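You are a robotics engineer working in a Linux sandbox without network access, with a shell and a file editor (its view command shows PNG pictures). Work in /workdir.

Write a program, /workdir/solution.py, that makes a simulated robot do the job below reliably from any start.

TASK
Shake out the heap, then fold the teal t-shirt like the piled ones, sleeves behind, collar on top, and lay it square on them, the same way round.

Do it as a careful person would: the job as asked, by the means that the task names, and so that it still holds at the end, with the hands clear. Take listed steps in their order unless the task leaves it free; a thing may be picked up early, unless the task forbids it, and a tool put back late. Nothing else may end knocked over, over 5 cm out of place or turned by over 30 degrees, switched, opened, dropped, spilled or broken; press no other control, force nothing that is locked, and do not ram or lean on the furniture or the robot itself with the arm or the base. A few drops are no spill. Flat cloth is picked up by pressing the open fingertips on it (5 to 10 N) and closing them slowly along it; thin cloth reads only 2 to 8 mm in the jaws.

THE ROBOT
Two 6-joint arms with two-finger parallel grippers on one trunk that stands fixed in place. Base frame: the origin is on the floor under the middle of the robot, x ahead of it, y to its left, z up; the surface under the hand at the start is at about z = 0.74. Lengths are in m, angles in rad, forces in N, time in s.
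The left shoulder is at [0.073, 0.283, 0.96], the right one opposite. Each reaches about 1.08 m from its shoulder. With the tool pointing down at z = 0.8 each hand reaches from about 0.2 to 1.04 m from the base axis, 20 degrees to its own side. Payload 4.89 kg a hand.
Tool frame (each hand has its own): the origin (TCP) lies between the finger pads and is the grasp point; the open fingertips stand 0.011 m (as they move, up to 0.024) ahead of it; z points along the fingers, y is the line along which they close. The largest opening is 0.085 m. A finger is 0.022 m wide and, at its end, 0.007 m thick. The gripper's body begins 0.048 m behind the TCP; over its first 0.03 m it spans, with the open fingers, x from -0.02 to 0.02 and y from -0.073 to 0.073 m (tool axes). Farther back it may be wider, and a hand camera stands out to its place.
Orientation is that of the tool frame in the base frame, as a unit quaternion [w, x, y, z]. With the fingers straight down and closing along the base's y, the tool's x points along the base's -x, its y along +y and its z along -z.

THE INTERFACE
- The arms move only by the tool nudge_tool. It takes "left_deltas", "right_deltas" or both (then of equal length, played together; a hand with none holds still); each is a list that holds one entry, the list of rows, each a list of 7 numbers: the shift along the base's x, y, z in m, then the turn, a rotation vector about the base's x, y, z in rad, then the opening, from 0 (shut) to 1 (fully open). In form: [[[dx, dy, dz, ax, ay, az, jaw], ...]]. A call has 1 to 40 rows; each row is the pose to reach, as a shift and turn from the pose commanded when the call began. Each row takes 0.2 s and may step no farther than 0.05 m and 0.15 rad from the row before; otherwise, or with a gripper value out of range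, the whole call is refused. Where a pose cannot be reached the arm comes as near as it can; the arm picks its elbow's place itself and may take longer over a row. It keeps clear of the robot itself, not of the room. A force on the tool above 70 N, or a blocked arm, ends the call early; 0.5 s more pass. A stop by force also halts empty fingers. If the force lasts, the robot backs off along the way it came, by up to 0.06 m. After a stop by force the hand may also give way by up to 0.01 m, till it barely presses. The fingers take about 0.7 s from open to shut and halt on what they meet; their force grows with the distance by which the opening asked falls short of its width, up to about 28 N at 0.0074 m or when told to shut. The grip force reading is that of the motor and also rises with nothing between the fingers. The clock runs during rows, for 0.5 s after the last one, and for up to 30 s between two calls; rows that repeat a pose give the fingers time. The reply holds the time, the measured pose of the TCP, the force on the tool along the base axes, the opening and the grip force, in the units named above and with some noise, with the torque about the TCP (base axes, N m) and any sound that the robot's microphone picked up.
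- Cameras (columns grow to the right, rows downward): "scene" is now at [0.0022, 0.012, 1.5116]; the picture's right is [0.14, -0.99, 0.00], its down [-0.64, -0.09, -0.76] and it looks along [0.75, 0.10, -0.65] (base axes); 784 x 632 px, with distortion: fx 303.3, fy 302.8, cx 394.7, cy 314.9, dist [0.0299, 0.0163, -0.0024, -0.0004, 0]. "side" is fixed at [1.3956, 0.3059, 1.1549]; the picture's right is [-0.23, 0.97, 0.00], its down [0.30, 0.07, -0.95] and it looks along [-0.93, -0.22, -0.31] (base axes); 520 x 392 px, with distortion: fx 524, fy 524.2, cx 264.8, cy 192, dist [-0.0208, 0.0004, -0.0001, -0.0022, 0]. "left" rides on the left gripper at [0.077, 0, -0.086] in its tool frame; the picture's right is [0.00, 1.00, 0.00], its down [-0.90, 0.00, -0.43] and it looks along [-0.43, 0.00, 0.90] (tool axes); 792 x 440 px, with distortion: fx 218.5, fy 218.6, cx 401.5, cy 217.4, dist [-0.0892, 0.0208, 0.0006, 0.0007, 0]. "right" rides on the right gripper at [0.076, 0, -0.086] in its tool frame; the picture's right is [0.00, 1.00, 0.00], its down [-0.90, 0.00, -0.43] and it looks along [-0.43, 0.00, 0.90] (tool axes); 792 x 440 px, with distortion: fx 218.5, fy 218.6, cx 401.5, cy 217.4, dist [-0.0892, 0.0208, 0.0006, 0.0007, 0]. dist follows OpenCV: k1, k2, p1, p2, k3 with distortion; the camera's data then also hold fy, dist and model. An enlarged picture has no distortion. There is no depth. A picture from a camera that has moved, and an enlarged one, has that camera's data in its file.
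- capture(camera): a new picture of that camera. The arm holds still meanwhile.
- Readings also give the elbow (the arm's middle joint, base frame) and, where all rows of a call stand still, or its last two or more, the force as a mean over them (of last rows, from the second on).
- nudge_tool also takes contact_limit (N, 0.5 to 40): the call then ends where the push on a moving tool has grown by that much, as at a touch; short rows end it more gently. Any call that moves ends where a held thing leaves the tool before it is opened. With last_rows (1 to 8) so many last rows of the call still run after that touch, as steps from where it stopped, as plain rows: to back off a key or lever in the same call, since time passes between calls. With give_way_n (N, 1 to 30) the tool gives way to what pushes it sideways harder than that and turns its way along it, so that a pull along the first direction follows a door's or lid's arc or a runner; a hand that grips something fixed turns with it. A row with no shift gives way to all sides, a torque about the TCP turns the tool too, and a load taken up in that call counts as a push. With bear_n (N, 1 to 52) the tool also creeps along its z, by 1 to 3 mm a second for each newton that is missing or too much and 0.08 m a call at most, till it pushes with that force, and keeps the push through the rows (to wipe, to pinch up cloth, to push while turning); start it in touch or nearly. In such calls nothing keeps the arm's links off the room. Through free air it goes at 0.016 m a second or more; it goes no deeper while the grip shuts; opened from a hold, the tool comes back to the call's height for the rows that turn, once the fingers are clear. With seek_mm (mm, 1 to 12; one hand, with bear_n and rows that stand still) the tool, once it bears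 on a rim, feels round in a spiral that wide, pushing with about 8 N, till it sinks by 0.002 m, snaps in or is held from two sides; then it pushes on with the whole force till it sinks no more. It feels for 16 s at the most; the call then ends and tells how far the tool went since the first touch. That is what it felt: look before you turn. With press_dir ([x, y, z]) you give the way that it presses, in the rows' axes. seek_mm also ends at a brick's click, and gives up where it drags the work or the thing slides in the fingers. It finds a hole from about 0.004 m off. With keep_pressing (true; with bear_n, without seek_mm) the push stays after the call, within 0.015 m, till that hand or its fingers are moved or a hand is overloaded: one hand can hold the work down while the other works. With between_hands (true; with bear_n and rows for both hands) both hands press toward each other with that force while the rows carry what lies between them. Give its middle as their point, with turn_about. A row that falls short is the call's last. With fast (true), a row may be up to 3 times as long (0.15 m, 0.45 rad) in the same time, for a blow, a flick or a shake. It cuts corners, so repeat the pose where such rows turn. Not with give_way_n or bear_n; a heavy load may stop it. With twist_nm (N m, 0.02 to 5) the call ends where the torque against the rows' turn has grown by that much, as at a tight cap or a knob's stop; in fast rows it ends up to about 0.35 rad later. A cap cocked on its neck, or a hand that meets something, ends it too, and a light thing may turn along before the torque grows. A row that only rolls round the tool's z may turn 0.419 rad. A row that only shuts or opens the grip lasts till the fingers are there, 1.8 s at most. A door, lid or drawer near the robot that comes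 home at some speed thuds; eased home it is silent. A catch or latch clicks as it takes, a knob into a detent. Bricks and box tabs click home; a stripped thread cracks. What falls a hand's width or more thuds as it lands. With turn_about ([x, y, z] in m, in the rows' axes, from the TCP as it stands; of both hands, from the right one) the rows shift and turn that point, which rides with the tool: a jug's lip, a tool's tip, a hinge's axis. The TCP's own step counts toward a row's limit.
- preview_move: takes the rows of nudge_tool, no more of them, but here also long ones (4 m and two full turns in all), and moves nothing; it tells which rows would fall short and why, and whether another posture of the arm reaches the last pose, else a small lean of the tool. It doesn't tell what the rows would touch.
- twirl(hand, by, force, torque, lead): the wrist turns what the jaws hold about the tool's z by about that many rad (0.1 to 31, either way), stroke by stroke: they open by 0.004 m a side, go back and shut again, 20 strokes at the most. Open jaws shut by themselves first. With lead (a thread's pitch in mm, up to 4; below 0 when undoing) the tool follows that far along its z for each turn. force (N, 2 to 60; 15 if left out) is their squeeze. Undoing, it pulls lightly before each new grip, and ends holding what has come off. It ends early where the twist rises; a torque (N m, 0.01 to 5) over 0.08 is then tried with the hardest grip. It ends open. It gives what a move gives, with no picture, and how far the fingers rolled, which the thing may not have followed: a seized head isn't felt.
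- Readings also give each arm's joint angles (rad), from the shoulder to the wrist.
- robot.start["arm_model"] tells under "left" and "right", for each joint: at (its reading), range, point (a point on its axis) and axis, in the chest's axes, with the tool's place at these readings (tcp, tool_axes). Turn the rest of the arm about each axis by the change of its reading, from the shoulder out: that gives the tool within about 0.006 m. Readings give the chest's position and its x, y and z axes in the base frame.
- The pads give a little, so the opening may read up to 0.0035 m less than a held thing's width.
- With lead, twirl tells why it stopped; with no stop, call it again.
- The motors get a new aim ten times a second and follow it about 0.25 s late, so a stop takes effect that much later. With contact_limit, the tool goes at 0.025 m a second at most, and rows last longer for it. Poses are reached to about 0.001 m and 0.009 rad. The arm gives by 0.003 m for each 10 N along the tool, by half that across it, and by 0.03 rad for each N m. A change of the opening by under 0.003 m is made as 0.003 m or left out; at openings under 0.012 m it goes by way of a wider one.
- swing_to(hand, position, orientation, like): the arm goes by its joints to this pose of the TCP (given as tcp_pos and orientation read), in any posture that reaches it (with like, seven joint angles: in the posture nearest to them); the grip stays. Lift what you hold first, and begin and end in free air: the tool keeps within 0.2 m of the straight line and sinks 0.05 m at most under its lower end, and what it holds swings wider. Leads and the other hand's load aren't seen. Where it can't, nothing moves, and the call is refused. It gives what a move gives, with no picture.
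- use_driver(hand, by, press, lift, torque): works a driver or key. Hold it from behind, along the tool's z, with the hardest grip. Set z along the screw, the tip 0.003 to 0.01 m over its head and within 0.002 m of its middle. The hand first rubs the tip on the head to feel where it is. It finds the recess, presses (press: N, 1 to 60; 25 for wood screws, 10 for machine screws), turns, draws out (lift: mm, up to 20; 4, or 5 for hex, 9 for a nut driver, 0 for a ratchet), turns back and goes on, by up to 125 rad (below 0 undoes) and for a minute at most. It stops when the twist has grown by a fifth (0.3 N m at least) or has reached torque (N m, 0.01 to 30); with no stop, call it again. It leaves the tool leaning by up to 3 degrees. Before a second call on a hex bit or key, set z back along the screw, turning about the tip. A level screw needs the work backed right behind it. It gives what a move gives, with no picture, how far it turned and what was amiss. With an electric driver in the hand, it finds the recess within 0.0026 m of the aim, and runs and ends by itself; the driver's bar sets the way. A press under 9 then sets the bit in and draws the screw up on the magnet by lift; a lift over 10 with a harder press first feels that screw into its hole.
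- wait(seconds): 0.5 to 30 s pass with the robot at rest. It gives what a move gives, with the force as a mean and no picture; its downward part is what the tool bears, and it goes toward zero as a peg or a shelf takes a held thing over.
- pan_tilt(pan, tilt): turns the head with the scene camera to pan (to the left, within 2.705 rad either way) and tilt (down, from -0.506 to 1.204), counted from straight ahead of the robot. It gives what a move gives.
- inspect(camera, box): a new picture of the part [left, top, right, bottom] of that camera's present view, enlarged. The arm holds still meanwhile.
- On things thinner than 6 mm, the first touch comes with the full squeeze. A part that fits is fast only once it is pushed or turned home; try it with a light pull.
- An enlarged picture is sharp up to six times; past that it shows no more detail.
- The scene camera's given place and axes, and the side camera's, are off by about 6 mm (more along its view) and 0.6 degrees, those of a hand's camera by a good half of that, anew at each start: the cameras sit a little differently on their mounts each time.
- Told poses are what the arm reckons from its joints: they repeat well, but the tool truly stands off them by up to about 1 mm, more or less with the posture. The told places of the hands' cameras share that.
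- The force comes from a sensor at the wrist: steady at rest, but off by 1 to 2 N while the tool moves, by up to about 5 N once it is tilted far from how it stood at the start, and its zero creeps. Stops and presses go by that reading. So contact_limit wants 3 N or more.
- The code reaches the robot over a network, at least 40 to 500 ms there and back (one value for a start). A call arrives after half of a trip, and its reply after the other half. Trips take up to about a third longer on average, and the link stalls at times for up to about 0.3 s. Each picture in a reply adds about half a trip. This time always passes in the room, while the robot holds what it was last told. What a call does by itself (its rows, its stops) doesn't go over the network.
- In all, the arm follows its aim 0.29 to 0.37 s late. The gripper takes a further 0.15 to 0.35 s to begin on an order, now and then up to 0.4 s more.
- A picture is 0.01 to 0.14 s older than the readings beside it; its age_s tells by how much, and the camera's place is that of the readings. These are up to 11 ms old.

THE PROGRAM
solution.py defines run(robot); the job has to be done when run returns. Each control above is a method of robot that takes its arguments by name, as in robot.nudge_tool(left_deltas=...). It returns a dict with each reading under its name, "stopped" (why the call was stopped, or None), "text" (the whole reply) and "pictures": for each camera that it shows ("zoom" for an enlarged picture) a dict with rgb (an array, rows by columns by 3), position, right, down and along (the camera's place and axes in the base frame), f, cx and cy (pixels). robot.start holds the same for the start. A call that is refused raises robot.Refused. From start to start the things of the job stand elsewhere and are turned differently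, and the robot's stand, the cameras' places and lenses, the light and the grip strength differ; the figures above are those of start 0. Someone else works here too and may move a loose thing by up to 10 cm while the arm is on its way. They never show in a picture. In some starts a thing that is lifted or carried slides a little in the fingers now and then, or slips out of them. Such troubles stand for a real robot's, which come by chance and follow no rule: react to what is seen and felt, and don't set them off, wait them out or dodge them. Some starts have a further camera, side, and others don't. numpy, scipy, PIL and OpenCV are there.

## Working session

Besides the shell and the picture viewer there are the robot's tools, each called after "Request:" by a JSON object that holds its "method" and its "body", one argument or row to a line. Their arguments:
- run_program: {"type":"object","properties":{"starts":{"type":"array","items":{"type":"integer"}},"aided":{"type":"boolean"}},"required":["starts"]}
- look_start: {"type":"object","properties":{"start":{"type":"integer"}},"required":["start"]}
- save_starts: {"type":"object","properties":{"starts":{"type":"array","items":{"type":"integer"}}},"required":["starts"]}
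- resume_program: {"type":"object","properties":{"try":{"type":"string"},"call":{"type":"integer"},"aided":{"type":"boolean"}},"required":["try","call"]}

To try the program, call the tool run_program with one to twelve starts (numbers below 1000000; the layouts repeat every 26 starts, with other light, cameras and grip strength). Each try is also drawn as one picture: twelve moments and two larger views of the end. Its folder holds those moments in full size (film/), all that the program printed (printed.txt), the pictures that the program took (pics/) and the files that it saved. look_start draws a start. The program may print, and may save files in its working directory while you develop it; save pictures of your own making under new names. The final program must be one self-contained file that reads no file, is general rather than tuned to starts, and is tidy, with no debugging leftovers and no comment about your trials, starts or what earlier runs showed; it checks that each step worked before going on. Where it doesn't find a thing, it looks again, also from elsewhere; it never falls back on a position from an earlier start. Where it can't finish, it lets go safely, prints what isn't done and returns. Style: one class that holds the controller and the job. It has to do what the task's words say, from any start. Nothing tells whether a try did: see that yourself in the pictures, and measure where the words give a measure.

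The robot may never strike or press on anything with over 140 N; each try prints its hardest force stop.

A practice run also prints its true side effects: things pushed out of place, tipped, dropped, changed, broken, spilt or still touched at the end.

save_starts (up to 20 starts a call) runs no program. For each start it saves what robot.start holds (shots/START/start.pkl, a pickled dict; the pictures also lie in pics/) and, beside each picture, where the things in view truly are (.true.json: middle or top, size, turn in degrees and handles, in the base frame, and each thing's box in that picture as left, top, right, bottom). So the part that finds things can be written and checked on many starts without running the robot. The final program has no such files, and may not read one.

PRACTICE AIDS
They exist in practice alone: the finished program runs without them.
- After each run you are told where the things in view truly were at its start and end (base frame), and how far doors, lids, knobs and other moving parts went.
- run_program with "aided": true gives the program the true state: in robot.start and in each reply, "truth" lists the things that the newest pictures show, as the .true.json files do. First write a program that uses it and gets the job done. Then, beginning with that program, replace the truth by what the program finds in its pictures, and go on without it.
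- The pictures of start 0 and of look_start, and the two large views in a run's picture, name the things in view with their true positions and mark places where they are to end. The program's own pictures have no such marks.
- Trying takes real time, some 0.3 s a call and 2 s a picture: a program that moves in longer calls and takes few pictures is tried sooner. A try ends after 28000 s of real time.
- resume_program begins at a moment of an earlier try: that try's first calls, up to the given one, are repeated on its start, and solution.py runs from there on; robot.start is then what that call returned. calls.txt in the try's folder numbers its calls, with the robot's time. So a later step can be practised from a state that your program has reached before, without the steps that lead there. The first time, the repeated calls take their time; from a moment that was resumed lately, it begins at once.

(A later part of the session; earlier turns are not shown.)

```bash
cd /workdir; sed -n 800,1110p dev/core.py
```

```text
                if self.holds(hand, FIRM):
                    return
        self.check_grip([hand])

    def holds(self, hand, least=0.0007):
        return self.jaw[hand] < 0.01 and self.state[hand + "_grip_width"] > least

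    def check_grip(self, hands):
        for hand in hands:
            if not self.holds(hand):
                raise RuntimeError(f"the {hand} hand holds no cloth")

    def release(self, poses, jaw=0.4):
        """Legs that open the hands and draw them back along the fingers."""
        opened = {h: self.raised(p, 0.004 + 0.04 * jaw * np.sin(norm(p[4:6])), jaw) for h, p in poses.items()}
        eased = {h: self.raised(p, 0.004) for h, p in opened.items()}
        back = {h: p - np.r_[0.045 * (self.rotation(p).apply(UP) - 0.5 * UP), 0, 0, 0, 0] for h, p in eased.items()}
        return [(opened, 0.1, 2), (eased, 0.1, 2), (back, 0.25)]

    def drop(self, hand):
        pose = self.pose(hand)
        self.move(*self.release({hand: pose}, 0.9), ({hand: self.raised(pose, 0.13, 0.9)}, 0.5))

    def put_down(self, lifting, laying, spot):
        """Plays legs that lift the cloth and legs that lay it round a spot, checking that it comes along, and lets go."""
        for legs in (lifting, laying):
            self.move(*legs)
            self.check_grip(HANDS)
        self.spot, self.crease = spot, [pose[:2] for pose in laying[-1][0].values()]
        self.move(*self.release(laying[-1][0]))

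    def carry(self, poses, *way):
        self.pinch(poses)
        self.check_grip(HANDS)
        self.put_down(*way)

    def let_go(self):
        """Lowers what the hands hold, opens them and takes them out of the way, as far as each of these goes."""
        lowered = {h: self.raised(self.pose(h), min(self.table_z + 0.12 - self.pose(h)[2], 0)) for h in HANDS if self.holds(h)}
        homes = {h: self.lookout(h, self.arms[h]["base"][:2] + [0.5, 0], 0.35) for h in HANDS}
        if lowered:
            with suppress(*self.troubles):
                self.move((lowered, 0.3))
        with suppress(*self.troubles):
            self.move(*self.release({h: self.pose(h) for h in HANDS}))
        with suppress(*self.troubles):
            self.move(*self.transit(homes))
        for hand, home in homes.items():
            with suppress(*self.troubles):
                self.call("swing_to", hand=hand, position=home[:3].tolist(),
                          orientation=np.roll(self.rotation(home).as_quat(), 1).tolist(),
                          like=list(self.robot.start[hand + "_joint angles"]))

    # ------------------------------------------------------------------ carrying

    def sites(self, cloth, reaches, holds=(), over=(), favoured=0.0, widest=60):
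        """Places and directions, with their least margins; first those with most room for the cloth and reach for the hands.

        All points are given ahead and to the left of that place: the cloth's outline; each hand's points with
        the reach allowed, first the one where it comes down; holds that are to follow, each a reach and pairs
        of grips (left, right) of which one will do; and points that must be well over the table.
        """
        edges = zip(np.asarray(cloth), np.roll(cloth, 1, 0))
        cloth = np.vstack([np.linspace(a, b, 1 + int(norm(b - a) / 0.04), endpoint=False) for a, b in edges])
        cloth = np.vstack([cloth, (cloth[::4] + cloth.mean(0)) / 2, cloth.mean(0)])
        places = self.cells[60:400:6, 80:820:6].reshape(-1, 2)
        places = places[(self.sample(self.room, places) > -0.02) & (norm(places) < 1.05), None]

        def margins(hand, points, allowed):
            spots = places + points
            radius = norm(spots - self.arms[hand]["base"][:2])
            return np.hstack([allowed - radius, radius - 0.32, spots[..., 0] - 0.3])

        found = []
        for turn in np.radians(np.arange(-widest, widest + 1, 10)):
            axes = axes_at(turn)
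            room, reach = [self.sample(self.room, places + cloth @ axes)], []
            room += [self.sample(self.table, places + np.asarray(point) @ axes) - 0.12 for point in over]
            for hand, points in reaches.items():
                points = np.asarray(points)
                room.append(self.sample(self.off_pile, places + points[0, :2] @ axes) - 0.04)
                reach.append(margins(hand, points[:, :2] @ axes, points[:, 2]))
            askew = 0.015 * abs(turn - favoured)
            for allowed, pairs in holds:
                askew += 0.015 * wrap(angle_of(across(pairs[0][0] - pairs[0][1])) + turn, np.pi) ** 2
                best = np.full(len(places), -1.0)
                for pair in pairs @ axes:
                    if unit(pair[0] - pair[1])[1] > -0.25:
                        free = np.minimum(self.sample(self.off_pile, places + pair) - 0.02, self.sample(self.table, places + pair))
                        best = np.maximum(best, np.hstack([2 * free, *(margins(h, p, allowed) for h, p in zip(HANDS, pair))]).min(1))
                reach.append(best[:, None])
            room, reach = np.hstack(room), np.hstack(reach)
            least = np.minimum(room.min(1), reach.min(1))
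            score = least.clip(None, 0.07) + 0.1 * room.clip(None, 0.15).mean(1) + 0.3 * reach.clip(None, 0.2).mean(1) - askew
            for _ in range(5):
                k = score.argmax()
                found.append((score[k], places[k, 0], turn, least[k]))
                score[norm(places[:, 0] - places[k, 0]) < 0.04] = -np.inf
        return [site[1:] for site in sorted(found, key=lambda site: -site[0])[:50]]

    def plan_hold(self, grips, jaw, slack=0.0, level=0.0, line=None, gap=0.01):
        """The ways for both hands to pinch two grips (place, closing direction, point of the shirt), with their costs."""
        options = []
        for order in (grips, grips[::-1]):
            grip = dict(zip(HANDS, order))
            between = grip["left"][0] - grip["right"][0]
            held = {h: np.asarray(grip[h][2]) for h in HANDS}
            start = wrap(angle_of(between) - np.pi / 2)
            end = line(held) - np.pi / 2 if line else 0.0
            if max(abs(start), abs(end)) > 1.9:
                continue
            splay = SPLAY * (norm(between) < 0.25) * unit(between)
            swivel = {h: self.bearing(h, self.pile["middle"]) - self.bearing(h, grip[h][0]) if line else 0.0 for h in HANDS}
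            found = {h: self.pinch_pose(h, *grip[h][:2], jaw, slack, level, end - start - swivel[h], -SIDE[h] * splay) for h in HANDS}
            cost = sum(f[0] for f in found.values()) + abs(start) + abs(end) + 0.7 * (self.as_held(held, MIDDLE)[0] < 0)
            poses = {h: f[1] for h, f in found.items()}
            if np.isfinite(cost):
                clearance = min(self.clearance({h: self.raised(p, by) for h, p in poses.items()}) for by in (0, 0.08))
                if clearance > gap:
                    options.append((cost - 20 * min(clearance, 0.05), poses, held))
        return options

    @staticmethod
    def cheapest(options):
        return min(options, key=lambda o: o[0])[1:] if options else None

    @staticmethod
    def as_held(held, points):
        """Points of the shirt, print up, as ahead of and left of the middle between the hands that hold it."""
        left = unit(held["left"] - held["right"])
        return (np.asarray(points) - (held["left"] + held["right"]) / 2) @ np.array([-across(left), left]).T

    def hang_of(self, held):
        """Whether a shirt held by one side comes to lie ahead of the hands (1) or behind them, and the hand at its collar."""
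        return np.sign(self.as_held(held, MIDDLE)[0]), max(HANDS, key=lambda h: held[h][1])

    def take_both(self, poses):
        """Notes how the two hands hold the cloth: their span, and their yaws from the line between them."""
        left, right = poses["left"], poses["right"]
        line = np.pi / 2 + wrap(angle_of(left - right) - np.pi / 2)
        self.span = norm((left - right)[:2])
        self.twist = {"left": left[3] - line, "right": right[3] - line}
        return (left + right)[:2] / 2, line

    def stretch(self, held):
        """Widens the span by what creases may have hidden, so that the cloth hangs taut."""
        self.span += 0.005 + np.clip(norm(held["left"] - held["right"]) - self.span, 0, 0.02)

    def pair(self, middle, height, line, rise=0.0):
        """Poses that hold the cloth taut at a height, the line from the right hand to the left at an angle."""
        splay = SPLAY * (self.span < 0.25)
        half = np.sqrt(self.span ** 2 - rise ** 2) / 2
        return {h: self.aim(h, middle + SIDE[h] * half * heading(line), height + SIDE[h] * rise / 2,
                            self.twist[h] + line, -SIDE[h] * splay * heading(line), 0.0) for h in HANDS}

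    def lift_both(self, poses, middle, height, line, speed=0.45, first=0.1):
        """Legs that lift the cloth and turn it on the way to a place."""
        start, turn = self.take_both(poses)
        legs = [(self.pair(start, first, turn), 0.25)]
        count = 1 + int(abs(line - turn) / 0.3)
        for share in np.arange(1, count + 1) / count:
            legs.append((self.pair(start + share * (middle - start), first + share * (height - first), turn + share * (line - turn)), speed))
        return legs

    def farthest(self, poses_at, most, gap):
        """The greatest distance, up to the most, whose poses both hands can take with a gap between the arms."""
        for distance in np.arange(most, 0, -0.015):
            poses = poses_at(distance)
            if all(p[0] > 0.3 and self.spare(h, p) > 0.004 for h, p in poses.items()) and self.clearance(poses) > gap:
                return distance
        return 0

    def can_play(self, legs, poses, gap=0.012):
        """Whether both hands, from these poses on, reach all goals of the legs and keep clear of each other till they have let go."""
        return (all(self.spare(h, p) > -0.012 for leg in legs for h, p in leg[0].items())
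                and self.gap_on([*legs, *self.release(legs[-1][0])], poses) > gap)

    def shake(self, poses, times, depth=0.09):
        return [({h: self.raised(p, -depth) for h, p in poses.items()}, 0.7), (poses, 0.7)] * times

    # --------------------------------------------------------------- shaking out

    def grab_heap(self, mask):
        """Takes a fold from the top of the heap; each new attempt reaches deeper."""
        xy = self.cells[np.unravel_index(self.distance_from(~mask).argmax(), GRID)]
        hand = min(HANDS, key=lambda h: max(norm(xy - self.arms[h]["base"][:2]), 0.95))
        pose = self.aim(hand, xy, 0.06 - 0.015 * self.grabs, jaw=1.0)
        self.grabs += 1
        self.move(*self.transit({hand: self.raised(pose, 0.13), OTHER[hand]: self.aside(OTHER[hand], pose)}), ({hand: pose}, 0.3),
                  ({hand: self.raised(pose, -0.006, 0)}, 0.1, 3), ({hand: self.raised(pose, 0, 0)}, 0.1, 3))
        self.check_grip([hand])
        return hand

    def restart(self, mask, corners):
        """Unfolds the shirt anew from a tip that stands out of its rim far from the last crease, by choice a sleeve."""
        self.restarts += 1
        rim = self.rim(mask)[::4]
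        shares = np.array([self.cloth_share(mask, p, 0.05) for p in rim])
        tips = shares == ndimage.minimum_filter1d(shares, 13, mode="wrap")
        places = [(10 * max(share - 0.27, 0) - 10 * self.off_crease(p), p) for p, share in zip(rim[tips], shares[tips])]
        places += [(-5 * likeness, p) for (kind, _), (p, likeness) in corners.items() if kind == "sleeve"]
        self.unfold_from(mask, places + [(5 + 10 * norm(p - self.spot), p) for p in rim[::4]])

    def unfold_from(self, mask, places, level=0.0, length=0.55):
        """Unfolds the shirt from the cheapest of some places on its rim (cost, place) that a hand can reach."""
        options = [(cost + norm(place - self.arms[hand]["base"][:2]) + self.chance.random(), hand, place)
                   for cost, place in places for hand in HANDS]
        for _, hand, place in sorted(options, key=lambda option: option[0]):
            if self.rim_pose(hand, mask, place, level) is not None:
                self.pinch_rim(hand, mask, place, level)
                return self.unfold(hand, length)
        raise RuntimeError("the shirt is out of reach")

    def draw_out(self, hand, length):
        """Shakes the shirt from one hand, draws it out along the table and pinches its far end; gives the hands that hold it.

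        The first hand keeps its hold only if the two grips are far enough apart to be opposite corners.
        The length is what hangs from the grip: over 0.5 m from a corner, less from anywhere else.
        """
        other, sign = OTHER[hand], SIDE[hand]
        place, turn, _ = self.sites([(-0.04, 0), (0.04, 0), (0.11, -sign * length), (-0.11, -sign * length)],
                                    {hand: [(0, 0, 1.0), (0, -sign * (length + 0.04), 0.99)],
                                     other: [(0, -sign * t, 0.93) for t in (length, 0.4, 0.25)]},
                                    over=[(0, -sign * (length + 0.04))])[0]
        back = -sign * across(heading(turn))
        pose = self.pose(hand)
        height = max(pose[2] - self.table_z, 0.12 + 0.25 * (self.sample(self.off_pile, pose) < 0))
        lifted = self.aim(hand, pose[:2], height, pose[3], pose[4:6])
        top = self.aim(hand, place + back * (length + 0.04), length + 0.05)
        self.move(({hand: lifted, other: self.aside(other, pose, top)}, 0.5), ({hand: top}, 0.5),
                  *self.shake({hand: top}, 2), ({}, 0.5),
                  ({hand: self.aim(hand, place + back * 0.13, 0.11)}, 0.45), ({hand: self.aim(hand, place, 0.04)}, 0.3))
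        self.check_grip([hand])
        self.look(place + back * (length - 0.1), [other], apart=0.0)
        shirt = self.find_shirt()
        if not shirt:
            raise RuntimeError("the shirt is not in sight")
        points = self.cells[shirt[0]]
        end = points[np.argmax(norm(points - place))]
        taker = hand if self.rim_pose(other, shirt[0], end) is None else other
        opposite = taker == other and length > 0.5 and norm(end - place) > 0.47
        if not opposite:
            self.drop(hand)
        self.pinch_rim(taker, shirt[0], end)
        return HANDS if opposite else [taker]

    def open_diagonal(self):
        """Shakes the shirt by two opposite corners and lays it down, its free sleeve toward the robot."""
        poses = {h: self.pose(h) for h in HANDS}
        half = norm(poses["left"][:2] - poses["right"][:2]) / 2
        place, turn, _ = self.sites([(0, half), (-0.35, 0.17), (-0.35, -0.17), (0, -half)],
                                    {h: [(0, SIDE[h] * half, 1.0), (-0.3, SIDE[h] * half, 1.03), (-0.3, -SIDE[h] * 0.13, 0.98)]
                                     for h in HANDS})[0]
        ahead, line = heading(turn), turn + np.pi / 2
        legs = self.lift_both(poses, place - 0.36 * ahead, 0.42, line)
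        self.span += 0.012
        top = self.pair(place - 0.36 * ahead, 0.45, line)
        self.put_down([*legs, (top, 0.3), *self.shake(top, 3)],
                      [(self.pair(place - 0.1 * ahead, 0.1, line), 0.4), (self.pair(place, 0.035, line), 0.25)], place - 0.14 * ahead)

    def unfold(self, hand, length=0.55):
        """Passes the shirt from hand to hand by its far end until they hold opposite corners, and lays it open."""
        self.stage, self.spreads, self.crease = "open", 0, None
        for _ in range(4):
            hands = self.draw_out(hand, length)
            if len(hands) == 2:
                return self.open_diagonal()
            hand, length = hands[0], 0.55
        self.drop(hand)

    def spread(self, *plan):
        self.stage, self.spreads = "open", self.spreads + 1
        self.carry(*plan)

    def spread_grips(self, mask, fit, corners):
        """The grips at the roots of the sleeves and at the hem's corners, each with the doubt that it lies flat there."""
        grips = {}
        for side in (1, -1):
            shoulder = next(filter(None, (self.edge_grip(mask, fit, side * x, True) for x in SLEEVE_ROOTS)), None)
            if shoulder:
                point = np.array([side * abs(shoulder[2][0]), shoulder[2][1]])
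                grips["shoulder", side] = shoulder, 1 - self.likeness(self.rim(mask), fit, point, shoulder[0], 0.08)
            if ("hem", side) in corners:
                corner, likeness = corners["hem", side]
                grips["hem", side] = (*self.corner_grip(mask, corner), HEM_GRIP * [side if fit["front"] else -side, 1]), 1 - likeness
        return {key: (grip, doubt + 0.6 * (self.off_crease(grip[0]) < 0.05)) for key, (grip, doubt) in grips.items()}

    def plan_spread(self, mask, fit, corners):
        """Pinches on both shoulders, on both corners of the hem or on one of each, where the cloth lies flattest.

        A shirt that lies print down is best opened first and turned over afterwards. It is never turned over
        by its shoulders, for that folds the collar down.
        """
        grips = self.spread_grips(mask, fit, corners)
        turning = 0.6 * (not fit["front"] and fit["body"] < 0.9)
        options = []
        for a, b in combinations(grips, 2):
            pair, doubt = (grips[a][0], grips[b][0]), grips[a][1] + grips[b][1]
            if a[0] == b[0] == "shoulder" and not fit["front"]:
                options.append((doubt, [(xy, closing, point * [-1, 1]) for xy, closing, point in pair], False))
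            elif a[0] == b[0] or a[1] == b[1]:
                options += [(doubt + turning, pair, True), (doubt + turning + 0.5, pair, False)]
        for doubt, pair, foldable in sorted(options, key=lambda option: option[0]):
            plan = doubt < 2.0 and self.plan_open(pair, CORNER_JAW, 1.0, foldable=foldable)
            if plan:
                return plan
        return None

    def plan_open(self, grips, jaw, slack=0.0, level=0.0, foldable=False):
        """The best way to shake the shirt by two grips and lay it out; if asked, so that it can be folded from there."""
        return self.cheapest([(cost - 30 * min(margin, 0.03), poses, *way)
```

```bash
cd /workdir; sed -n 1110,1410p dev/core.py
```

```text
        return self.cheapest([(cost - 30 * min(margin, 0.03), poses, *way)
                              for cost, poses, held in self.plan_hold(grips, jaw, slack, level)
                              for margin, *way in islice(self.spreadings(poses, held, foldable), 1)])

    def open_sites(self, held, lead, foldable):
        """The sites where the held shirt can lie open and be taken up anew, and the hands can start so far off."""
        way, half = self.hang_of(held)[0], norm(held["left"] - held["right"]) / 2
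        cloth = self.as_held(held, OUTLINE.clip([-0.21, -1], [0.21, 1]))
        cloth[:, 0] = way * np.maximum(way * cloth[:, 0], -0.04)
        reaches = {h: [(0, SIDE[h] * half, 1.0), (way * lead, SIDE[h] * half, 1.05)] for h in HANDS}
        ends = self.as_held(held, [point * [side, 1] for point in (HALF_OUTLINE[4], HEM_GRIP) for side in (1, -1)])
        ends = ends[np.argsort(way * ends[:, 0])[2:]]
        holds = [(1.02 if foldable else 0.98, np.array([ends, ends[::-1]]))]
        if foldable:
            folds = [(FOLD_GRIPS * [side, 1])[::order] for side in (1, -1) for order in (1, -1)]
            folds = [fold for fold in folds if self.strip_sites(*self.hang_of(dict(zip(HANDS, fold))))]
            if not folds:
                return []
            holds.append((0.94, self.as_held(held, folds)))
        return self.sites(cloth, reaches, holds, widest=90)

    def spreadings(self, poses, held, foldable):
        """The ways to shake the shirt from both hands and lay it out; it is swung out if the hands cannot start far enough."""
        way = self.hang_of(held)[0]
        depth = (way * self.as_held(held, OUTLINE)[:, 0]).max()
        for lead, least in ((depth - 0.04, -0.005), (0.26, -0.035)):
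            for place, turn, margin in self.open_sites(held, lead, foldable):
                if margin < least:
                    continue
                ahead, line = way * heading(turn), turn + np.pi / 2
                self.take_both(poses)

                def at(distance, height):
                    return self.pair(place + distance * ahead, height, line)

                far = self.farthest(lambda d: at(d, depth + 0.07), depth + 0.04, 0.03)
                if far < lead - 0.02 or foldable and not self.can_fold(held, place, turn):
                    continue
                swing = far < depth - 0.06
                start = far - FLING * swing
                lifting = self.lift_both(poses, place + start * ahead, depth + 0.05, line, first=0.04 + 3 * (poses["left"][2] - self.table_z))
                self.stretch(held)
                top = at(start, depth + 0.1)
                lifting += [(top, 0.3), *self.shake(top, 2), ({}, 0.5)]
                if swing:
                    laying = [(at(far, depth + 0.07), 0.74), (at(0.3 * far, 0.17), 0.74)]
                else:
                    laying = [(at(far, depth + 0.05), 0.4), (at(0.1, 0.11), 0.4)]
                laying.append((self.pair(place, 0.035, line), 0.3))
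                if self.can_play(lifting + laying, poses):
                    yield margin - 0.1 * (depth - far), lifting, laying, place + 0.2 * ahead

    # ------------------------------------------------------------------- folding

    def can_fold(self, held, place, turn):
        """Whether a side could be folded if the held shirt were laid at a site."""
        for side in (1, -1):
            grips = [(place + self.as_held(held, p) @ axes_at(turn), turn + angle_of(self.as_held(held, p) - self.as_held(held, p + [1, 0])), p)
                     for p in FOLD_GRIPS * [side, 1]]
            if any(any(self.side_foldings(*hold[1:])) for hold in self.plan_hold(grips, FOLD_JAW, gap=0.035)):
                return True
        return False

    def plan_side_fold(self, mask, fit):
        """Pinches on the fold line of one side, at the shoulder and at the hem."""
        options = []
        corners = self.free_corners(mask, fit, 0.045)
        aside = 0.6 * np.clip(fit["print_aside"], -0.025, 0.025)
        for side in (1, -1):
            grips = [self.edge_grip(mask, fit, side * x + aside, top) for x, top in zip(FOLD_GRIPS[:, 0], (True, False))]
            if all(grips) and ("hem", side) in corners:
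                grips = [(xy, closing, point * [side, 1]) for (xy, closing, _), point in zip(grips, FOLD_GRIPS)]
                options += [(cost - 4 * corners["hem", side][1] - 30 * min(margin, 0.03), poses, *way)
                            for cost, poses, held in self.plan_hold(grips, FOLD_JAW)
                            for margin, *way in islice(self.side_foldings(poses, held), 1)]
        return self.cheapest(options)

    def plan_undo(self, mask, strip):
        """Pinches near both ends of one side of the strip, to let the other side fall open."""
        steps = np.arange(0.03, 0.2, 0.002)
        for side in sorted((1, -1), key=strip["ragged"].get):
            grips = []
            for along in (strip["collar"] - 0.055, strip["hem"] + 0.03):
                line = strip["mark"] + np.c_[np.full(len(steps), along), side * steps] @ strip["axes"]
                k = max(np.argmin(self.sample(mask, line)) - 9, 0)
                grips.append((line[k], angle_of(strip["axes"][1]), (-side * max(steps[k], 0.07), along + PRINT[1])))
            plan = self.plan_open(grips, 0.45, 0.6, 0.003)
            if plan:
                return plan
        return None

    def strip_sites(self, way, collar_hand):
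        """The sites for the held side's fold from which both hands can take the strip on to the pile."""
        key = way, collar_hand

        def works(place, turn, margin):
            middle = place + way * (HALF_STRIP - 0.02) * heading(turn)
            return margin > -0.01 and self.plan_lay(middle, turn + SIDE[collar_hand] * np.pi / 2, HALF_SPANS[:1], 0.018)

        if key not in self.known_sites:
            near, far = -way * 0.025, way * (2 * HALF_STRIP + 0.015)
            reaches = {h: [(0, SIDE[h] * 0.2, 0.98), (far, SIDE[h] * 0.2, 1.03),
                           (way * (HALF_STRIP - 0.02) + (-0.085 if h == collar_hand else 0.085), 0, 0.96)] for h in HANDS}
            sites = self.sites([(near, 0.24), (far, 0.24), (far, -0.24), (near, -0.24)], reaches, favoured=-SIDE[collar_hand] * 0.5)
            self.known_sites[key] = list(islice((site for site in sites if works(*site)), 6))
        return self.known_sites[key]

    def side_foldings(self, poses, held):
        """The ways to lift the shirt by one side's fold line and lay it down over its other side."""
        way, collar_hand = self.hang_of(held)
        grip = abs(held["left"][0] + held["right"][0]) / 2
        width = grip + HALF_STRIP - ROLL
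        far, height = width + OVERRUN, grip + SLEEVE[0] + 0.04
        start, taper = far - (height - width), SIDE[collar_hand] * (STRIP_WIDTHS[0] - STRIP_WIDTHS[1])
        for end, turn, margin in self.strip_sites(way, collar_hand):
            ahead, line = way * heading(turn), turn + np.pi / 2
            place, slanted = end + PULL * ahead, line - way * SIDE[collar_hand] * SLANT / 0.4
            lifting = self.lift_both(poses, place + start * ahead, height, slanted)
            self.stretch(held)
            top = self.pair(place + start * ahead, height, slanted)
            lifting += [(top, 0.3), *self.shake(top, 1, 0.04)]
            arc = [(self.pair(place + a * far * ahead, z * width + 0.02 * (1 - z), line, z * taper), 0.18)
                   for a, z in ((0.52, 0.76), (0.24, 0.47), (0.08, 0.21))]
            laying = [({}, 0.5, 3), (self.pair(place + far * ahead, width, slanted, taper), 0.18), ({}, 0.1), *arc,
                      (self.pair(place, 0.034, line), 0.12), (self.pair(end, 0.032, line), 0.08)]
            if self.can_play(lifting + laying, poses):
                yield margin, lifting, laying, place + grip * ahead

    def fold_sides(self, *plan):
        self.stage, self.spreads = "strip", 0
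        self.carry(*plan)

    def is_neat(self, strip):
        """Whether both side folds are straight and where they belong; later strips are judged more mildly."""
        allowed = min(0.013 + 0.001 * self.strips, 0.02)
        return ((np.abs(strip["widths"] - STRIP_WIDTHS) < allowed + np.array([0.002, 0.007])).all()
                and abs(strip["offset"]) < allowed and max(strip["ragged"].values()) < allowed + 0.002
                and abs(strip["collar"] + PRINT[1]) < 0.025 and strip["collar"] - strip["hem"] > 0.42)

    def line_on_pile(self, held):
        return np.pi / 2 + wrap(self.pile["turn"] - (held["right"][0] < held["left"][0]) * np.pi)

    def plan_half_fold(self, strip):
        """Pinches across the middle of the strip."""
        along = strip["collar"] - TOP_HALF
        centre = (strip["edges"][1] + strip["edges"][-1]) / 2
        return self.plan_lay(strip["mark"] + (along, np.polyval(centre, along)) @ strip["axes"],
                             angle_of(strip["axes"][0] + strip["axes"][1] * centre[0]))

    def plan_lay(self, middle, facing, spans=HALF_SPANS, gap=0.003, level=0.004):
        """Lifts the shirt by a line across it, so that it hangs in half, and lays it on the pile collar first."""
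        options = []
        for span in spans:
            grips = [(middle + s * span * across(heading(facing)), facing, (-s * span, MIDDLE[1])) for s in (1, -1)]
            for cost, poses, held in self.plan_hold(grips, FOLD_JAW, level=level, line=self.line_on_pile, gap=gap):
                lifting, laying = self.lay_legs(poses, self.line_on_pile(held))
                if self.gap_on(lifting + laying, poses) > gap:
                    options.append((cost, poses, lifting, laying, self.pile["middle"]))
            if options:
                break
        return self.cheapest(options)

    def lay_legs(self, poses, line):
        """Legs that lay the halved shirt on the pile; it is swung ahead if the hands cannot get over the pile's far edge."""
        collar, top = heading(self.pile["turn"]), self.pile["top"] - self.table_z
        fold = self.pile["middle"] - collar * (TOP_HALF / 2 - 0.023)

        def at(ahead, height):
            return self.pair(fold + ahead * collar, top + height, line)

        self.take_both(poses)
        far = self.farthest(lambda d: at(d, TOP_HALF), TOP_HALF + 0.01, 0.0)
        swing = far < TOP_HALF - 0.03
        start, high = far - FLING * swing, TOP_HALF + 0.06
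        lifting = self.lift_both(poses, fold + start * collar, top + high, line, 0.3, top + high + 0.01)
        self.span += 0.008
        lifting.append((at(start, high), 0.2, 2))
        if swing:
            laying = [(at(far, high), 0.74), ({}, 0.74), (at(far, high - 0.145), 0.74), (at(0.8 * far, 0.08), 0.74)]
        else:
            laying = [(at(far, TOP_HALF), 0.15)]
        return lifting, [({}, 0.5), *laying, (at(0.04, 0.06), 0.18), (at(0, 0.034), 0.12)]

    def is_square(self, lie):
        """Whether the folded shirt is smooth and matches the pile; later ones are judged more mildly."""
        allowed = min(0.02 + 0.0015 * self.packets, 0.025)
        return lie["wrinkles"] < 0.05 + 0.015 * self.packets and allowed > max(
            np.abs(lie["shift"]).max(), lie["jut"].max(), lie["jut"].sum(0).max() - 0.004,
            lie["sticking_out"] + 0.005, np.abs(lie["aside"]).max() - 0.002)

    def stack(self, strip, plan):
        """Folds the strip in half onto the pile and checks it; if it does not lie well, takes it off while there is time."""
        self.stage = "spoilt"
        self.carry(*plan)
        lie = self.on_pile(strip)
        if lie and self.is_square(lie):
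            return "The t-shirt is shaken out, folded and lies on the pile."
        if lie and self.state["clock"] > TIME_ALLOWED - TIME_TO_REFOLD:
            return "Not done: the t-shirt lies folded on the pile, but not neatly, and the time is up."
        self.packets += 1
        plan = lie and self.plan_take_off(lie)
        if plan:
            self.pinch(plan[0])
            if all(map(self.holds, HANDS)):
                return self.put_down(*plan[1:])
            self.move(*self.release({h: self.pose(h) for h in HANDS}))
        return self.pull_off_pile()

    def plan_take_off(self, lie):
        """Pinches both shoulders of the folded shirt, to lay it back on the table as a strip."""
        axes = axes_at(self.pile["turn"])
        for back in (0.06, 0.08):
            grips = [(self.pile["middle"] + (lie["neck"] + (-back, side * 0.066)) @ axes, self.pile["turn"], (-side * 0.066, -back))
                     for side in (1, -1)]
            plan = self.plan_open(grips, 0.4, 0.3, self.pile["top"] - self.table_z + 0.01)
            if plan:
                return plan
        return None

    def pull_off_pile(self):
        """Takes the shirt off the pile by any place on its rim."""
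        places = [(0.0, place) for place in self.outline_of(self.pile, -0.01)]
        self.unfold_from(self.off_pile < 0, places, self.pile["top"] - self.table_z + 0.012, 0.42)

    # ------------------------------------------------------------------- the job

    def step(self):
        """Looks at the shirt and does what it needs next; gives the closing words once the job is at its end."""
        shirt = self.locate()
        if not shirt:
            return self.pull_off_pile()
        mask, motif = shirt
        if self.stage == "heap" and self.grabs < 3:
            return self.unfold(self.grab_heap(mask), 0.4)
        strip = self.stage in ("strip", "spoilt") and self.as_strip(mask, motif)
        if strip:
            if self.stage == "strip" and self.is_neat(strip):
                self.measure_pile(self.pile["middle"], self.pile["top"])
                plan = self.plan_half_fold(strip)
                if plan:
                    return self.stack(strip, plan)
            self.strips += self.stage == "strip"
            plan = self.plan_undo(mask, strip)
            if plan:
                return self.spread(*plan)
        fit = self.fit(mask, motif)
        if strip or not self.is_known(fit):
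            return self.restart(mask, {})
        plan = self.is_flat(fit) and self.plan_side_fold(mask, fit)
        if plan:
            return self.fold_sides(*plan)
        corners = self.free_corners(mask, fit, 0.08)
        plan = self.spreads < 6 and self.plan_spread(mask, fit, corners)
        return self.spread(*plan) if plan else self.restart(mask, corners)

    @staticmethod
    def is_known(fit):
        """Whether enough of the shirt lies open to tell its parts."""
        least = 0.54 if fit["explained"] > 0.48 else 0.6 if fit["print_aside"] is not None else 0.75
        return fit["outside"] < 0.12 and fit["open"] > least

    def is_flat(self, fit):
        return fit["print_aside"] is not None and fit["body"] > (0.945 if self.spreads < 3 else 0.9)

    def recover(self, trouble):
        """Goes on with a hand that still carries the shirt and had no part in the trouble; else lets go."""
        self.crease = None
        for hand in HANDS:
            if self.holds(hand) and self.pose(hand)[2] > self.table_z + 0.15 and f"{hand} hand" not in str(trouble):
                with suppress(*self.troubles):
                    self.move(({OTHER[hand]: self.raised(self.pose(OTHER[hand]), 0.004, 0.7)}, 0.1, 4))
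                    return self.unfold(hand)
                break
        self.let_go()

    def run(self):
        setbacks, trouble = 0, None
        while self.state["clock"] < TIME_ALLOWED and setbacks < 8:
            try:
                if self.pile is None:
                    self.survey()
                outcome = self.step()
                if outcome:
                    return print(outcome)
                setbacks = 0
            except self.troubles as error:
                setbacks, trouble = setbacks + 1, error
                self.recover(error)
        self.let_go()
        print(f"Not done: the t-shirt does not lie folded on the pile ({trouble if setbacks else 'the time is up'}).")


def run(robot):
    ShirtFolder(robot).run()
```

```bash
cd /workdir; cat dev/dbg.py; cat tools/synth.py; cat tools/all4.sh; cat tools/mock.py
```

```text
import time, json, pickle, sys, traceback
import core
from core import *
class Dbg(ShirtFolder):
    """Development logging."""
    def log(self,*a):
        with open('log.txt','a') as f: print(*a,file=f)
    def call(self,name,**k):
        t=time.time(); cpu=time.process_time()-getattr(self,'cpu',0)
        try: r=super().call(name,**k)
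        except self.robot.Refused as e:
            self.log('  REFUSED',name,e); raise
        self.cpu=time.process_time()
        self.ncall=getattr(self,'ncall',0)+1
        if r.get('truth'): self.truth=r['truth']
        if 'left_tcp_pos' in r:
            n=len((k.get('left_deltas') or k.get('right_deltas') or [[]])[0])
            opt={a:b for a,b in k.items() if 'deltas' not in a and a!='fast' and name!='swing_to'}
            self.log(f"  [{self.ncall}] {name[:5]} n={n} {opt or ''} cpu {cpu:.1f} real {time.time()-t:.0f} t={r['clock']}",' | '.join(f"{h[0]} {np.round(r[h+'_tcp_pos'],3).tolist()} w{r[h+'_grip_width']} F{np.round(r[h+'_contact_force']).astype(int).tolist()}" for h in HANDS))
            for l in r['text'].split('\n'):
                if l and not any(l.startswith(x) for x in('left_','right_','clock','chest','head','left joints','right joints')): self.log('      !',l[:250])
        return r
    def shirt_truth(self):
        for t in getattr(self,'truth',None) or self.robot.start.get('truth',[]):
            if t['name']=='teal t-shirt': return t
    def note(self,name=None,mask=None,pts=(),motif=None,lines=(),text=None,cameras=(),z=None):
        np.set_printoptions(precision=3,suppress=True,linewidth=300,legacy='1.25')
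        if text is not None:
            if isinstance(text,dict): text={k:(np.round(np.asarray(v,float),3).tolist() if not isinstance(v,dict) else {a:np.round(b,3).tolist() for a,b in v.items()}) for k,v in text.items()}
            self.log(name or '',str(text).replace('\n','').replace('array',''))
        if name is None: return
        self.nshow=getattr(self,'nshow',0)+1
        for c in cameras:
            if c in self.robot.start['pictures'] or c=='scene':
                cv2.imwrite(f'c{self.nshow:02d}_{name}_{c}.png',self.call('capture',camera=c)['pictures'][c]['rgb'][:,:,::-1])
        t=self.shirt_truth()
        if t: self.log('   truth',name,'open',t['lies_open'],t['own_corners'],t['neck'],'top',t['top_z'],'corners',t['corners'])
        pickle.dump(dict(name=name,pictures=self.pictures,truth=getattr(self,'truth',None),state={k:v for k,v in self.state.items() if k!='pictures'},jaw=self.jaw,pile=self.pile,
             mask=None if mask is None else np.packbits(mask),motif=None if motif is None else np.packbits(motif),pts=pts,lines=lines,z=z or (self.pile['z'] if name=='pile' else 0.744)),open(f'd{self.nshow:02d}_{name}.pkl','wb'))
        if name=='pile': np.savez_compressed('table.npz',table=self.table.astype(np.float16),clutter=self.clutter)
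    last=''
    def measure_pile(self,*a):
        super().measure_pile(*a); self.note('pile',lines=[self.outline_of(self.pile)],text=self.pile)
        self.log('   truth pile',[(t['centre'],t['yaw']) for t in getattr(self,'truth',None) or [] if t['name'].startswith('folded')])
    def find_shirt(self):
        r=super().find_shirt()
        if r and sys._getframe(1).f_code.co_name=='draw_out': self.note('line',r[0],[],r[1])
        return r
    def grab_heap(self,mask):
        self.note('heap',mask); return super().grab_heap(mask)
    def fit(self,mask,motif):
        f=super().fit(mask,motif); c=self.free_corners(mask,f,0.08)
        self.note('fit'+self.last,mask,[p[0] for p in c.values()],motif,lines=[f['origin']+OUTLINE@f['axes']],text=dict(f,clean={k[0][0]+str(k[1]):v[1] for k,v in c.items()})); self.last=''
        return f
    def as_strip(self,mask,motif):
        s=super().as_strip(mask,motif)
        if s:
            n=getattr(self,'held_side',1); e=lambda side:side*np.polyval(s['edges'][side],[s['collar']-0.04,0,s['hem']+0.02])
            self.note('strip'+self.last,mask,[],motif,text=dict(s,near=e(n),far=e(-n))); self.last=''
        return s
    def on_pile(self,strip):
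        r=super().on_pile(strip)
        self.note('end',cameras=('side',),z=self.pile['top']+0.012,lines=[self.outline_of(self.pile)],text=r or 'none')
        self.log('   truth pile',[(t['centre'],t['yaw']) for t in getattr(self,'truth',None) or [] if t['name'].startswith('folded')])
        return r
    def plan_hold(self,*a,**k):
        r=super().plan_hold(*a,**k)
        if not hasattr(self,'helds'): self.helds={}
        for c,p,h in r: self.helds[id(p)]=(p,h)
        return r
    def kind_of(self,held):
        a,b=held.values()
        k='hem' if max(a[1],b[1])<-0.3 else 'sh%d'%round(50*abs(a[0]-b[0])) if min(a[1],b[1])>-0.3 else 'sp' if self.stage=='open' else 'undo'
        return k+('' if self.as_held(held,MIDDLE)[0]>0 else 'A')
    def carry(self,poses,lifting,legs,spot):
        held=self.helds[id(poses)][1]; e=legs[-1][0]; a=lambda p:round(np.degrees(wrap(angle_of(p['left']-p['right'])-np.pi/2)))
        self.log('CARRY',self.last,'from',a(poses),'to',a(e),'end',np.round((e['left']+e['right'])[:2]/2,2),'swing',any(l[1]==0.74 for l in legs),held)
        return super().carry(poses,lifting,legs,spot)
    def spread(self,poses,*a):
        held=self.helds[id(poses)][1]; self.last='-'+self.kind_of(held); self.log('SPREAD',self.last); return super().spread(poses,*a)
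    def plan_take_off(self,lie):
        r=super().plan_take_off(lie); self.last='-off'; self.log('TAKEOFF',bool(r)); return r
    def spread_grips(self,*a):
        g=super().spread_grips(*a); self.log('GRIPS',{k[0][0]+str(k[1]):(round(v[1],2),round(float(v[0][2][0]),2)) for k,v in g.items()}); return g
    def fold_sides(self,poses,*a):
        held=self.helds[id(poses)][1]; self.held_side=-int(np.sign(held['left'][0])); self.last='-side'+('' if self.as_held(held,MIDDLE)[0]>0 else 'A'); self.log('SIDEFOLD',self.last); return super().fold_sides(poses,*a)
    def open_diagonal(self):
        self.last='-dg'; self.log('DIAG',round(norm(self.pose('left')[:2]-self.pose('right')[:2]),3)); return super().open_diagonal()
    def stack(self,strip,plan):
        self.last='-stack'; self.log('STACK span',round(norm(plan[0]['left'][:2]-plan[0]['right'][:2]),3),'gap',round(self.gap_on(plan[1]+plan[2],plan[0]),3)); return super().stack(strip,plan)
    def recover(self,e):
        self.note(text=('trouble',e))
        if not isinstance(e,RuntimeError): self.log(traceback.format_exc())
        return super().recover(e)
    def unfold(self,hand,length=0.55):
        self.log('UNFOLD',hand,length); return super().unfold(hand,length)
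    def pinch(self,poses):
        super().pinch(poses)
        if not all(self.holds(h) for h in poses): self.log('MISSED',poses)
def which_start(robot):
    import os
    return int(os.getcwd().split('start')[-1].split('_')[0].split('/')[0])
class Proxy:
    def __init__(s,robot,start): s.r=robot; s.start=start
    def __getattr__(s,n): return getattr(s.r,n)
def resumed(cls,robot,folder,dump):
    """A controller in the state of an earlier try's dump."""
    import glob
    n=int(folder.split('start')[-1].split('_')[0]); base=pickle.load(open(f'/workdir/shots/{n%26}/start.pkl','rb'))
    b=cls(Proxy(robot,base)); d=pickle.load(open(glob.glob(f'/workdir/runs/{folder}/d{dump:02d}_*.pkl')[0],'rb'))
    t=np.load(f'/workdir/runs/{folder}/table.npz'); b.table=t['table'].astype(float); b.clutter=t['clutter']
    b.set_pile(dict(dict(mark=d['pile']['middle']),**d['pile'])); b.pictures=d['pictures']; b.jaw=d['jaw']; b.truth=d['truth']; b.stage='open'
    b.state=robot.start if 'left_tcp_pos' in robot.start else d['state']
    if d['mask'] is not None: b.find_shirt()
    return b
def run_number():
    import os
    return int(os.path.basename(os.getcwd()).split('_')[0])
"""Runs the stages on ideal cloth shapes; reports reach and clearance along all paths."""
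from offline import *
from mock import Mock
import traceback, core
sys.path.insert(0,'/workdir')
Base=ShirtFolder
if os.environ.get('EXP'):
    import solution; Base=solution.Exp
def rigid(src,dst):
    a=angle_of(dst[1]-dst[0])-angle_of(src[1]-src[0]); R=axes_at(a)
    return lambda p:(np.asarray(p)-src.mean(0))@R+dst.mean(0)
VASE=np.array([(-0.018,-0.095),(0.018,-0.095),(0.04,-0.16),(0.04,-0.215),(-0.04,-0.215),(-0.04,-0.16)])
w=HALF_STRIP; STRIP=[(w-.003,-0.017),(0.05,0.01),(-0.05,0.01),(-w+.003,-0.017),(-w-.003,-0.45),(w+.003,-0.45)]
class S(Base):
    def log(s,*a): pass
    def note(s,*a,**k): pass
    def call(s,*a,**k): return ShirtFolder.call(s,*a,**k)
    def photo(s,c): return None
    def track_pile(s): pass
    def restart(s,*a): s.out.append('RESTART'); s.FLIP=-s.FLIP; return super().restart(*a)
    def pull_off_pile(s): s.out.append('PULL'); s.st='heap'; return super().pull_off_pile()
    def measure_pile(s,*a): s.look(s.pile['middle'],apart=0.13,height=0.3)
    def on_pile(s,strip): s.look(s.pile['middle'],apart=0.13,height=0.33); s.nlay=getattr(s,'nlay',0)+1; return dict(shift=np.zeros(2),jut=np.zeros((2,2)),sticking_out=0.1*(s.nlay<=int(os.environ.get('BAD',0))),aside=np.zeros(2),wrinkles=0.02,neck=np.array([0.125,0]))
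    def recover(s,e): s.out.append('TROUBLE '+str(sys.exc_info()[1])); raise KeyError
    def is_flat(s,fit): return super().is_flat(fit) and (s.spreads>=int(os.environ.get('NS',0)))
    def route(s,legs,start=None):
        if sys._getframe(1).f_code.co_name!='move': return super().route(legs,start)
        paths=super().route(legs); n=max(map(len,paths.values()))
        sp=min(s.spare(h,p) for h,ps in paths.items() for p in ps); cl=min(s.clearance({h:paths[h][k] for h in paths}) for k in range(n))
        f=sys._getframe(2); f=f.f_back if f.f_code.co_name in('put_down',) else f
        if sp<-0.012 or cl<0.01: s.out.append(f'<<{f.f_code.co_name} reach {sp:.3f} clear {cl:.3f} L{sys._getframe(2).f_lineno}>>')
        return paths
    def find_shirt(s):
        mo=np.zeros(GRID,bool)
        if s.st=='heap': m=norm(s.cells-s.heap)<0.09
        elif s.st=='line': m=s.fill(s.line); s.drawn.append(([s.line],(120,120,120)))
        else: m=np.any([s.fill(p) for p in s.polys],0); mo=s.fill(s.vase) if s.vase is not None else mo; s.drawn.append((s.polys,s.col))
        m=m&(s.table>0)&(s.off_pile>0.015); s.spot=s.cells[m].mean(0); return m,mo
    def look(s,spot,hands=HANDS,*a,**k):
        if len(hands)==1:
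            p=s.pose(OTHER[hands[0]])[:2]; d=unit(spot-p); l=0.3 if s.st=='heap' else 0.53; s.st='line'
            s.line=np.array([p+across(d)*0.02,p+d*(l-0.1)+across(d)*0.06,p+d*l,p+d*(l-0.1)-across(d)*0.06,p-across(d)*0.02])
        super().look(spot,hands,*a,**k)
    def put_down(s,lifting,legs,*a):
        s.end=np.array([legs[-1][0][h][:2] for h in HANDS if h in legs[-1][0]]); super().put_down(lifting,legs,*a)
        if getattr(s,'offheld',None): s.put(s.offheld,STRIP); s.col=(255,128,0); s.out.append('off'); s.offheld=None
    def plan_take_off(s,lie):
        r=super().plan_take_off(lie); s.offheld=r and s.helds[id(r[0])][1]; return r
    def open_diagonal(s):
        r=super().open_diagonal(); s.st='flat'; s.out.append('diag'); s.col=(255,0,255)
        if os.environ.get('TEE'):
            for m in(1,-1):
                T=rigid(np.array([(m*0.25,-0.115),(-m*0.25,-0.115)]),s.end); n=across(unit(s.end[0]-s.end[1]))
                if (T(MIDDLE)-s.end[0])@n>0: break
            s.polys=[T(np.c_[OUTLINE[:,0],np.minimum(OUTLINE[:,1],-0.1)])]; s.vase=None if s.BACK else T(VASE); return
        for m in(1,-1):
            O=OUTLINE*[m,1]; src=np.array([HEM*[-m,1]+[m*0.018,0.018],SLEEVE*[m,1]-[m*0.02,0.01]]); H=s.end[::s.FLIP]; T=rigid(src,H); P=T(O)
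            n=across(unit(s.end[0]-s.end[1]))
            if (T(SLEEVE*[-m,1])-H[0])@n>0: break
        side=(P-H[0])@n; s.polys=[P-np.minimum(side,0)[:,None]*n,P-2*np.minimum(side,0)[:,None]*n]
        s.vase=None if s.BACK else T(VASE); return r
    def put(s,held,poly):
        T=rigid(np.array([held[h] for h in HANDS]),s.end); s.polys=[T(poly)]; s.vase=T(VASE)
        f=getattr(s,'lastfit',None); s.lastfit=None
        if f is not None and ((s.start[0]-f['origin'])@f['axes'][0])*(1 if f['front'] else -1)*held['left'][0]<0: s.vase=None; s.out.append('down:')
    def fit(s,*a):
        s.lastfit=super().fit(*a); return s.lastfit
    def plan_hold(s,*a,**k):
        r=super().plan_hold(*a,**k)
        for c,p,h in r: s.helds[id(p)]=(p,h)
        return r
    def carry(s,poses,lifting,legs,spot):
        held=s.helds[id(poses)][1]; s.start=[poses[h][:2] for h in HANDS]; super().carry(poses,lifting,legs,spot); a,b=held.values(); e=legs[-1][0]; an=lambda p:round(np.degrees(wrap(angle_of(p['left']-p['right'])-np.pi/2)))
        if s.stage=='strip': k='FOLD'; s.put(held,STRIP); s.col=(255,255,0)
        elif s.stage=='spoilt':
            if a[1]<-0.15: s.out.append('lay%.3f/%.3f'%(norm(poses['left'][:2]-poses['right'][:2]),s.gap_on(lifting+legs,poses))+'~'*any(l[1]==0.74 for l in legs)); return
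            k='off'; s.put(held,STRIP); s.col=(255,128,0)
        elif max(a[1],b[1])<-0.3: k='hem'; s.put(held,OUTLINE); s.col=(0,200,0)
        elif min(a[1],b[1])>-0.3: k='sh'; s.put(held,OUTLINE.clip([-.195,-1],[.195,1])); s.col=(0,0,255)
        else:
            n=np.sign(a[0]); lim=0.195 if abs(a[0])>0.13 else 0.1; k='sp' if lim>0.15 else 'undo'; s.put(held,np.c_[n*np.minimum(n*OUTLINE[:,0],lim),OUTLINE[:,1]]); s.col=(255,0,0) if k=='undo' else (0,255,255)
        s.out.append(k+'A'*int(s.as_held(held,MIDDLE)[0]<0)+f'({an(poses)},{an(e)})'+'~'*any(l[1]==0.74 for l in legs))
S.BACK=bool(os.environ.get('BACK')); S.FLIP=-1 if os.environ.get('FLIP') else 1
if __name__=='__main__':
  ims=[]; core.TIME_ALLOWED=300; core.TIME_TO_REFOLD=0
  for n in map(int,sys.argv[1:] or range(26)):
    b=folder(n,S); b.st='heap'; b.robot=Mock(n); b.troubles=(RuntimeError,Mock.Refused); b.heap=b.spot=L[n]['heap']; b.out=[]; b.drawn=[]; b.helds={}; t0=time.time()
    try: b.run()
    except KeyError: pass
    except Exception: traceback.print_exc()
    print(n,round(b.state['clock']),f'cpu{time.time()-t0:.0f}',' '.join(b.out)[:700],flush=True)
    im=np.full((*GRID,3),40,np.uint8); im[b.table>0]=(190,160,120); im[b.off_pile<0]=(40,130,120)
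    for polys,col in b.drawn: cv2.polylines(im,[np.round(b.to_cell(p)[:,::-1]).astype(np.int32) for p in polys],True,col,3)
    im=cv2.resize(np.ascontiguousarray(im[440::-1,800:100:-1]),None,fx=0.45,fy=0.45,interpolation=cv2.INTER_AREA); cv2.putText(im,str(n),(3,15),0,.6,(255,255,255),2); ims.append(im)
  sheet([ims],os.environ.get('OUT','a'))
S="${@:-1 5 6 11 17 23}"
(OUT=a python3 synth.py $S; FLIP=1 OUT=b python3 synth.py $S) | grep -v "^The t-shirt" > /tmp/s1.txt 2>&1 &
(BACK=1 OUT=c python3 synth.py $S; BACK=1 FLIP=1 OUT=d python3 synth.py $S) | grep -v "^The t-shirt" > /tmp/s2.txt 2>&1; wait; cat /tmp/s1.txt /tmp/s2.txt
python3 -c "
import cv2,numpy as np; cv2.imwrite('../view/a.png',np.vstack([cv2.imread(f'../view/{n}.png') for n in 'abcd']))"
import sys,pickle,json,os,importlib.util,numpy as np,cv2
from scipy.spatial.transform import Rotation as Rot
sys.path.insert(0,'/workdir/tools')
from cam import project
class Mock:
    class Refused(Exception): pass
    def __init__(s,n):
        s.start=pickle.load(open(f'/workdir/shots/{n}/start.pkl','rb'))
        s.start['truth']=json.load(open(f'/workdir/shots/{n}/pics/000_scene.true.json'))['things']
        s.st={k:v for k,v in s.start.items() if k not in('pictures','arm_model')}; s.st['text']=''
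    def R(s,h): w,x,y,z=s.st[h+'_orientation']; return Rot.from_quat([x,y,z,w])
    def nudge_tool(s,fast=False,**k):
        s.st=dict(s.st); n=set()
        if fast and ('bear_n' in k or 'give_way_n' in k): raise s.Refused('fast+bear')
        for h in('left','right'):
            if h+'_deltas' not in k: continue
            rows=np.array(k[h+'_deltas'][0]); n.add(len(rows)); assert 1<=len(rows)<=40
            d=np.diff(np.vstack([np.zeros(7),rows]),axis=0); f=3 if fast else 1
            if np.linalg.norm(d[:,:3],axis=1).max()>0.05*f or np.linalg.norm(d[:,3:6],axis=1).max()>0.15*f: raise s.Refused(f'step {d}')
            s.st[h+'_tcp_pos']=(np.array(s.st[h+'_tcp_pos'])+rows[-1,:3]).tolist()
            x,y,z,w=(Rot.from_rotvec(rows[-1,3:6])*s.R(h)).as_quat(); s.st[h+'_orientation']=[w,x,y,z]
            s.st[h+'_grip_width']=max(0.004,0.085*rows[-1,6])
        assert len(n)==1
        s.st['clock']=round(s.st['clock']+0.2*n.pop()+0.8,1); return s.st
    def wait(s,seconds): return s.st
    def swing_to(s,**k): return s.st
    def pan_tilt(s,pan,tilt): return s.st
    def capture(s,camera):
        sc=s.start['pictures']['scene']; p=dict(s.start['pictures'][camera]); s.st['clock']+=0.3
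        if camera in('left','right'):
            R=s.R(camera); p['position']=np.array(s.st[camera+'_tcp_pos'])+R.apply([0.077,0,-0.086]); p['right']=R.apply([0,1,0]); p['down']=R.apply([-0.903,0,-0.43]); p['along']=R.apply([-0.43,0,0.903]); p['dist']=np.zeros(5)
            v,u=np.mgrid[:440,:792]; ray=p['along']+((u-p['cx'])/p['f'])[...,None]*p['right']+((v-p['cy'])/p['f'])[...,None]*p['down']
            P=p['position']+ray*((0.74-p['position'][2])/np.minimum(ray[...,2],-1e-3))[...,None]
            uv=project(sc,P).astype(np.float32); p['rgb']=cv2.remap(sc['rgb'],uv[...,0],uv[...,1],cv2.INTER_LINEAR)
        return dict(pictures={camera:p},text='',stopped=None,truth=s.start['truth'])
if __name__=='__main__':
    os.makedirs('/tmp/mock/000_start0',exist_ok=True); os.chdir('/tmp/mock/000_start0'); os.system('rm -f *')
    sp=importlib.util.spec_from_file_location('solution','/workdir/solution.py'); m=importlib.util.module_from_spec(sp); sp.loader.exec_module(m)
    for n in sys.argv[1:]: m.run(Mock(int(n)))
```

```bash
cd /workdir/tools; time bash all4.sh 23 17
```

```text
Not done: the t-shirt does not lie folded on the pile (the time is up).
23 316 cpu22 diag sh(27,40) hemA(39,40) sh(40,40) hemA(39,40) sh(40,40) hemA(39,40) RESTART diag sh(-49,40) hemA(39,40) sh(40,40) hemA(39,40) sh(40,40) hemA(39,40) RESTART diag sh(27,40) hemA(39,40) sh(40,40)
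17 118 cpu3 diag RESTART diag sh(-38,-60) FOLD(30,-20) lay0.118/0.037
(198, 630, 3)
Not done: the t-shirt does not lie folded on the pile (the time is up).
23 317 cpu20 diag sh(-49,40) hemA(39,40) sh(40,40) hemA(39,40) sh(40,40) hemA(39,40) RESTART diag sh(27,40) hemA(39,40) sh(40,40) hemA(39,40) sh(40,40) hemA(39,40) RESTART diag sh(-49,40) hemA(39,40) sh(40,40)
17 92 cpu3 diag sh(-38,-60) FOLD(30,-20) lay0.118/0.037
(198, 630, 3)
23 111 cpu3 diag down: sh(27,40) hem(39,60) FOLD(-30,-20) lay0.121/0.025~
17 132 cpu4 diag RESTART diag down: sh(-38,10) hem(10,30)~ FOLD(-60,-20) lay0.118/0.037
(198, 630, 3)
23 113 cpu3 diag down: sh(-49,40) hem(39,60) FOLD(-30,-20) lay0.121/0.025~
17 106 cpu3 diag down: sh(-38,10) hem(10,30)~ FOLD(-60,-20) lay0.118/0.037
(198, 630, 3)
real	0m50.714s
user	1m4.224s
sys	0m1.217s
```

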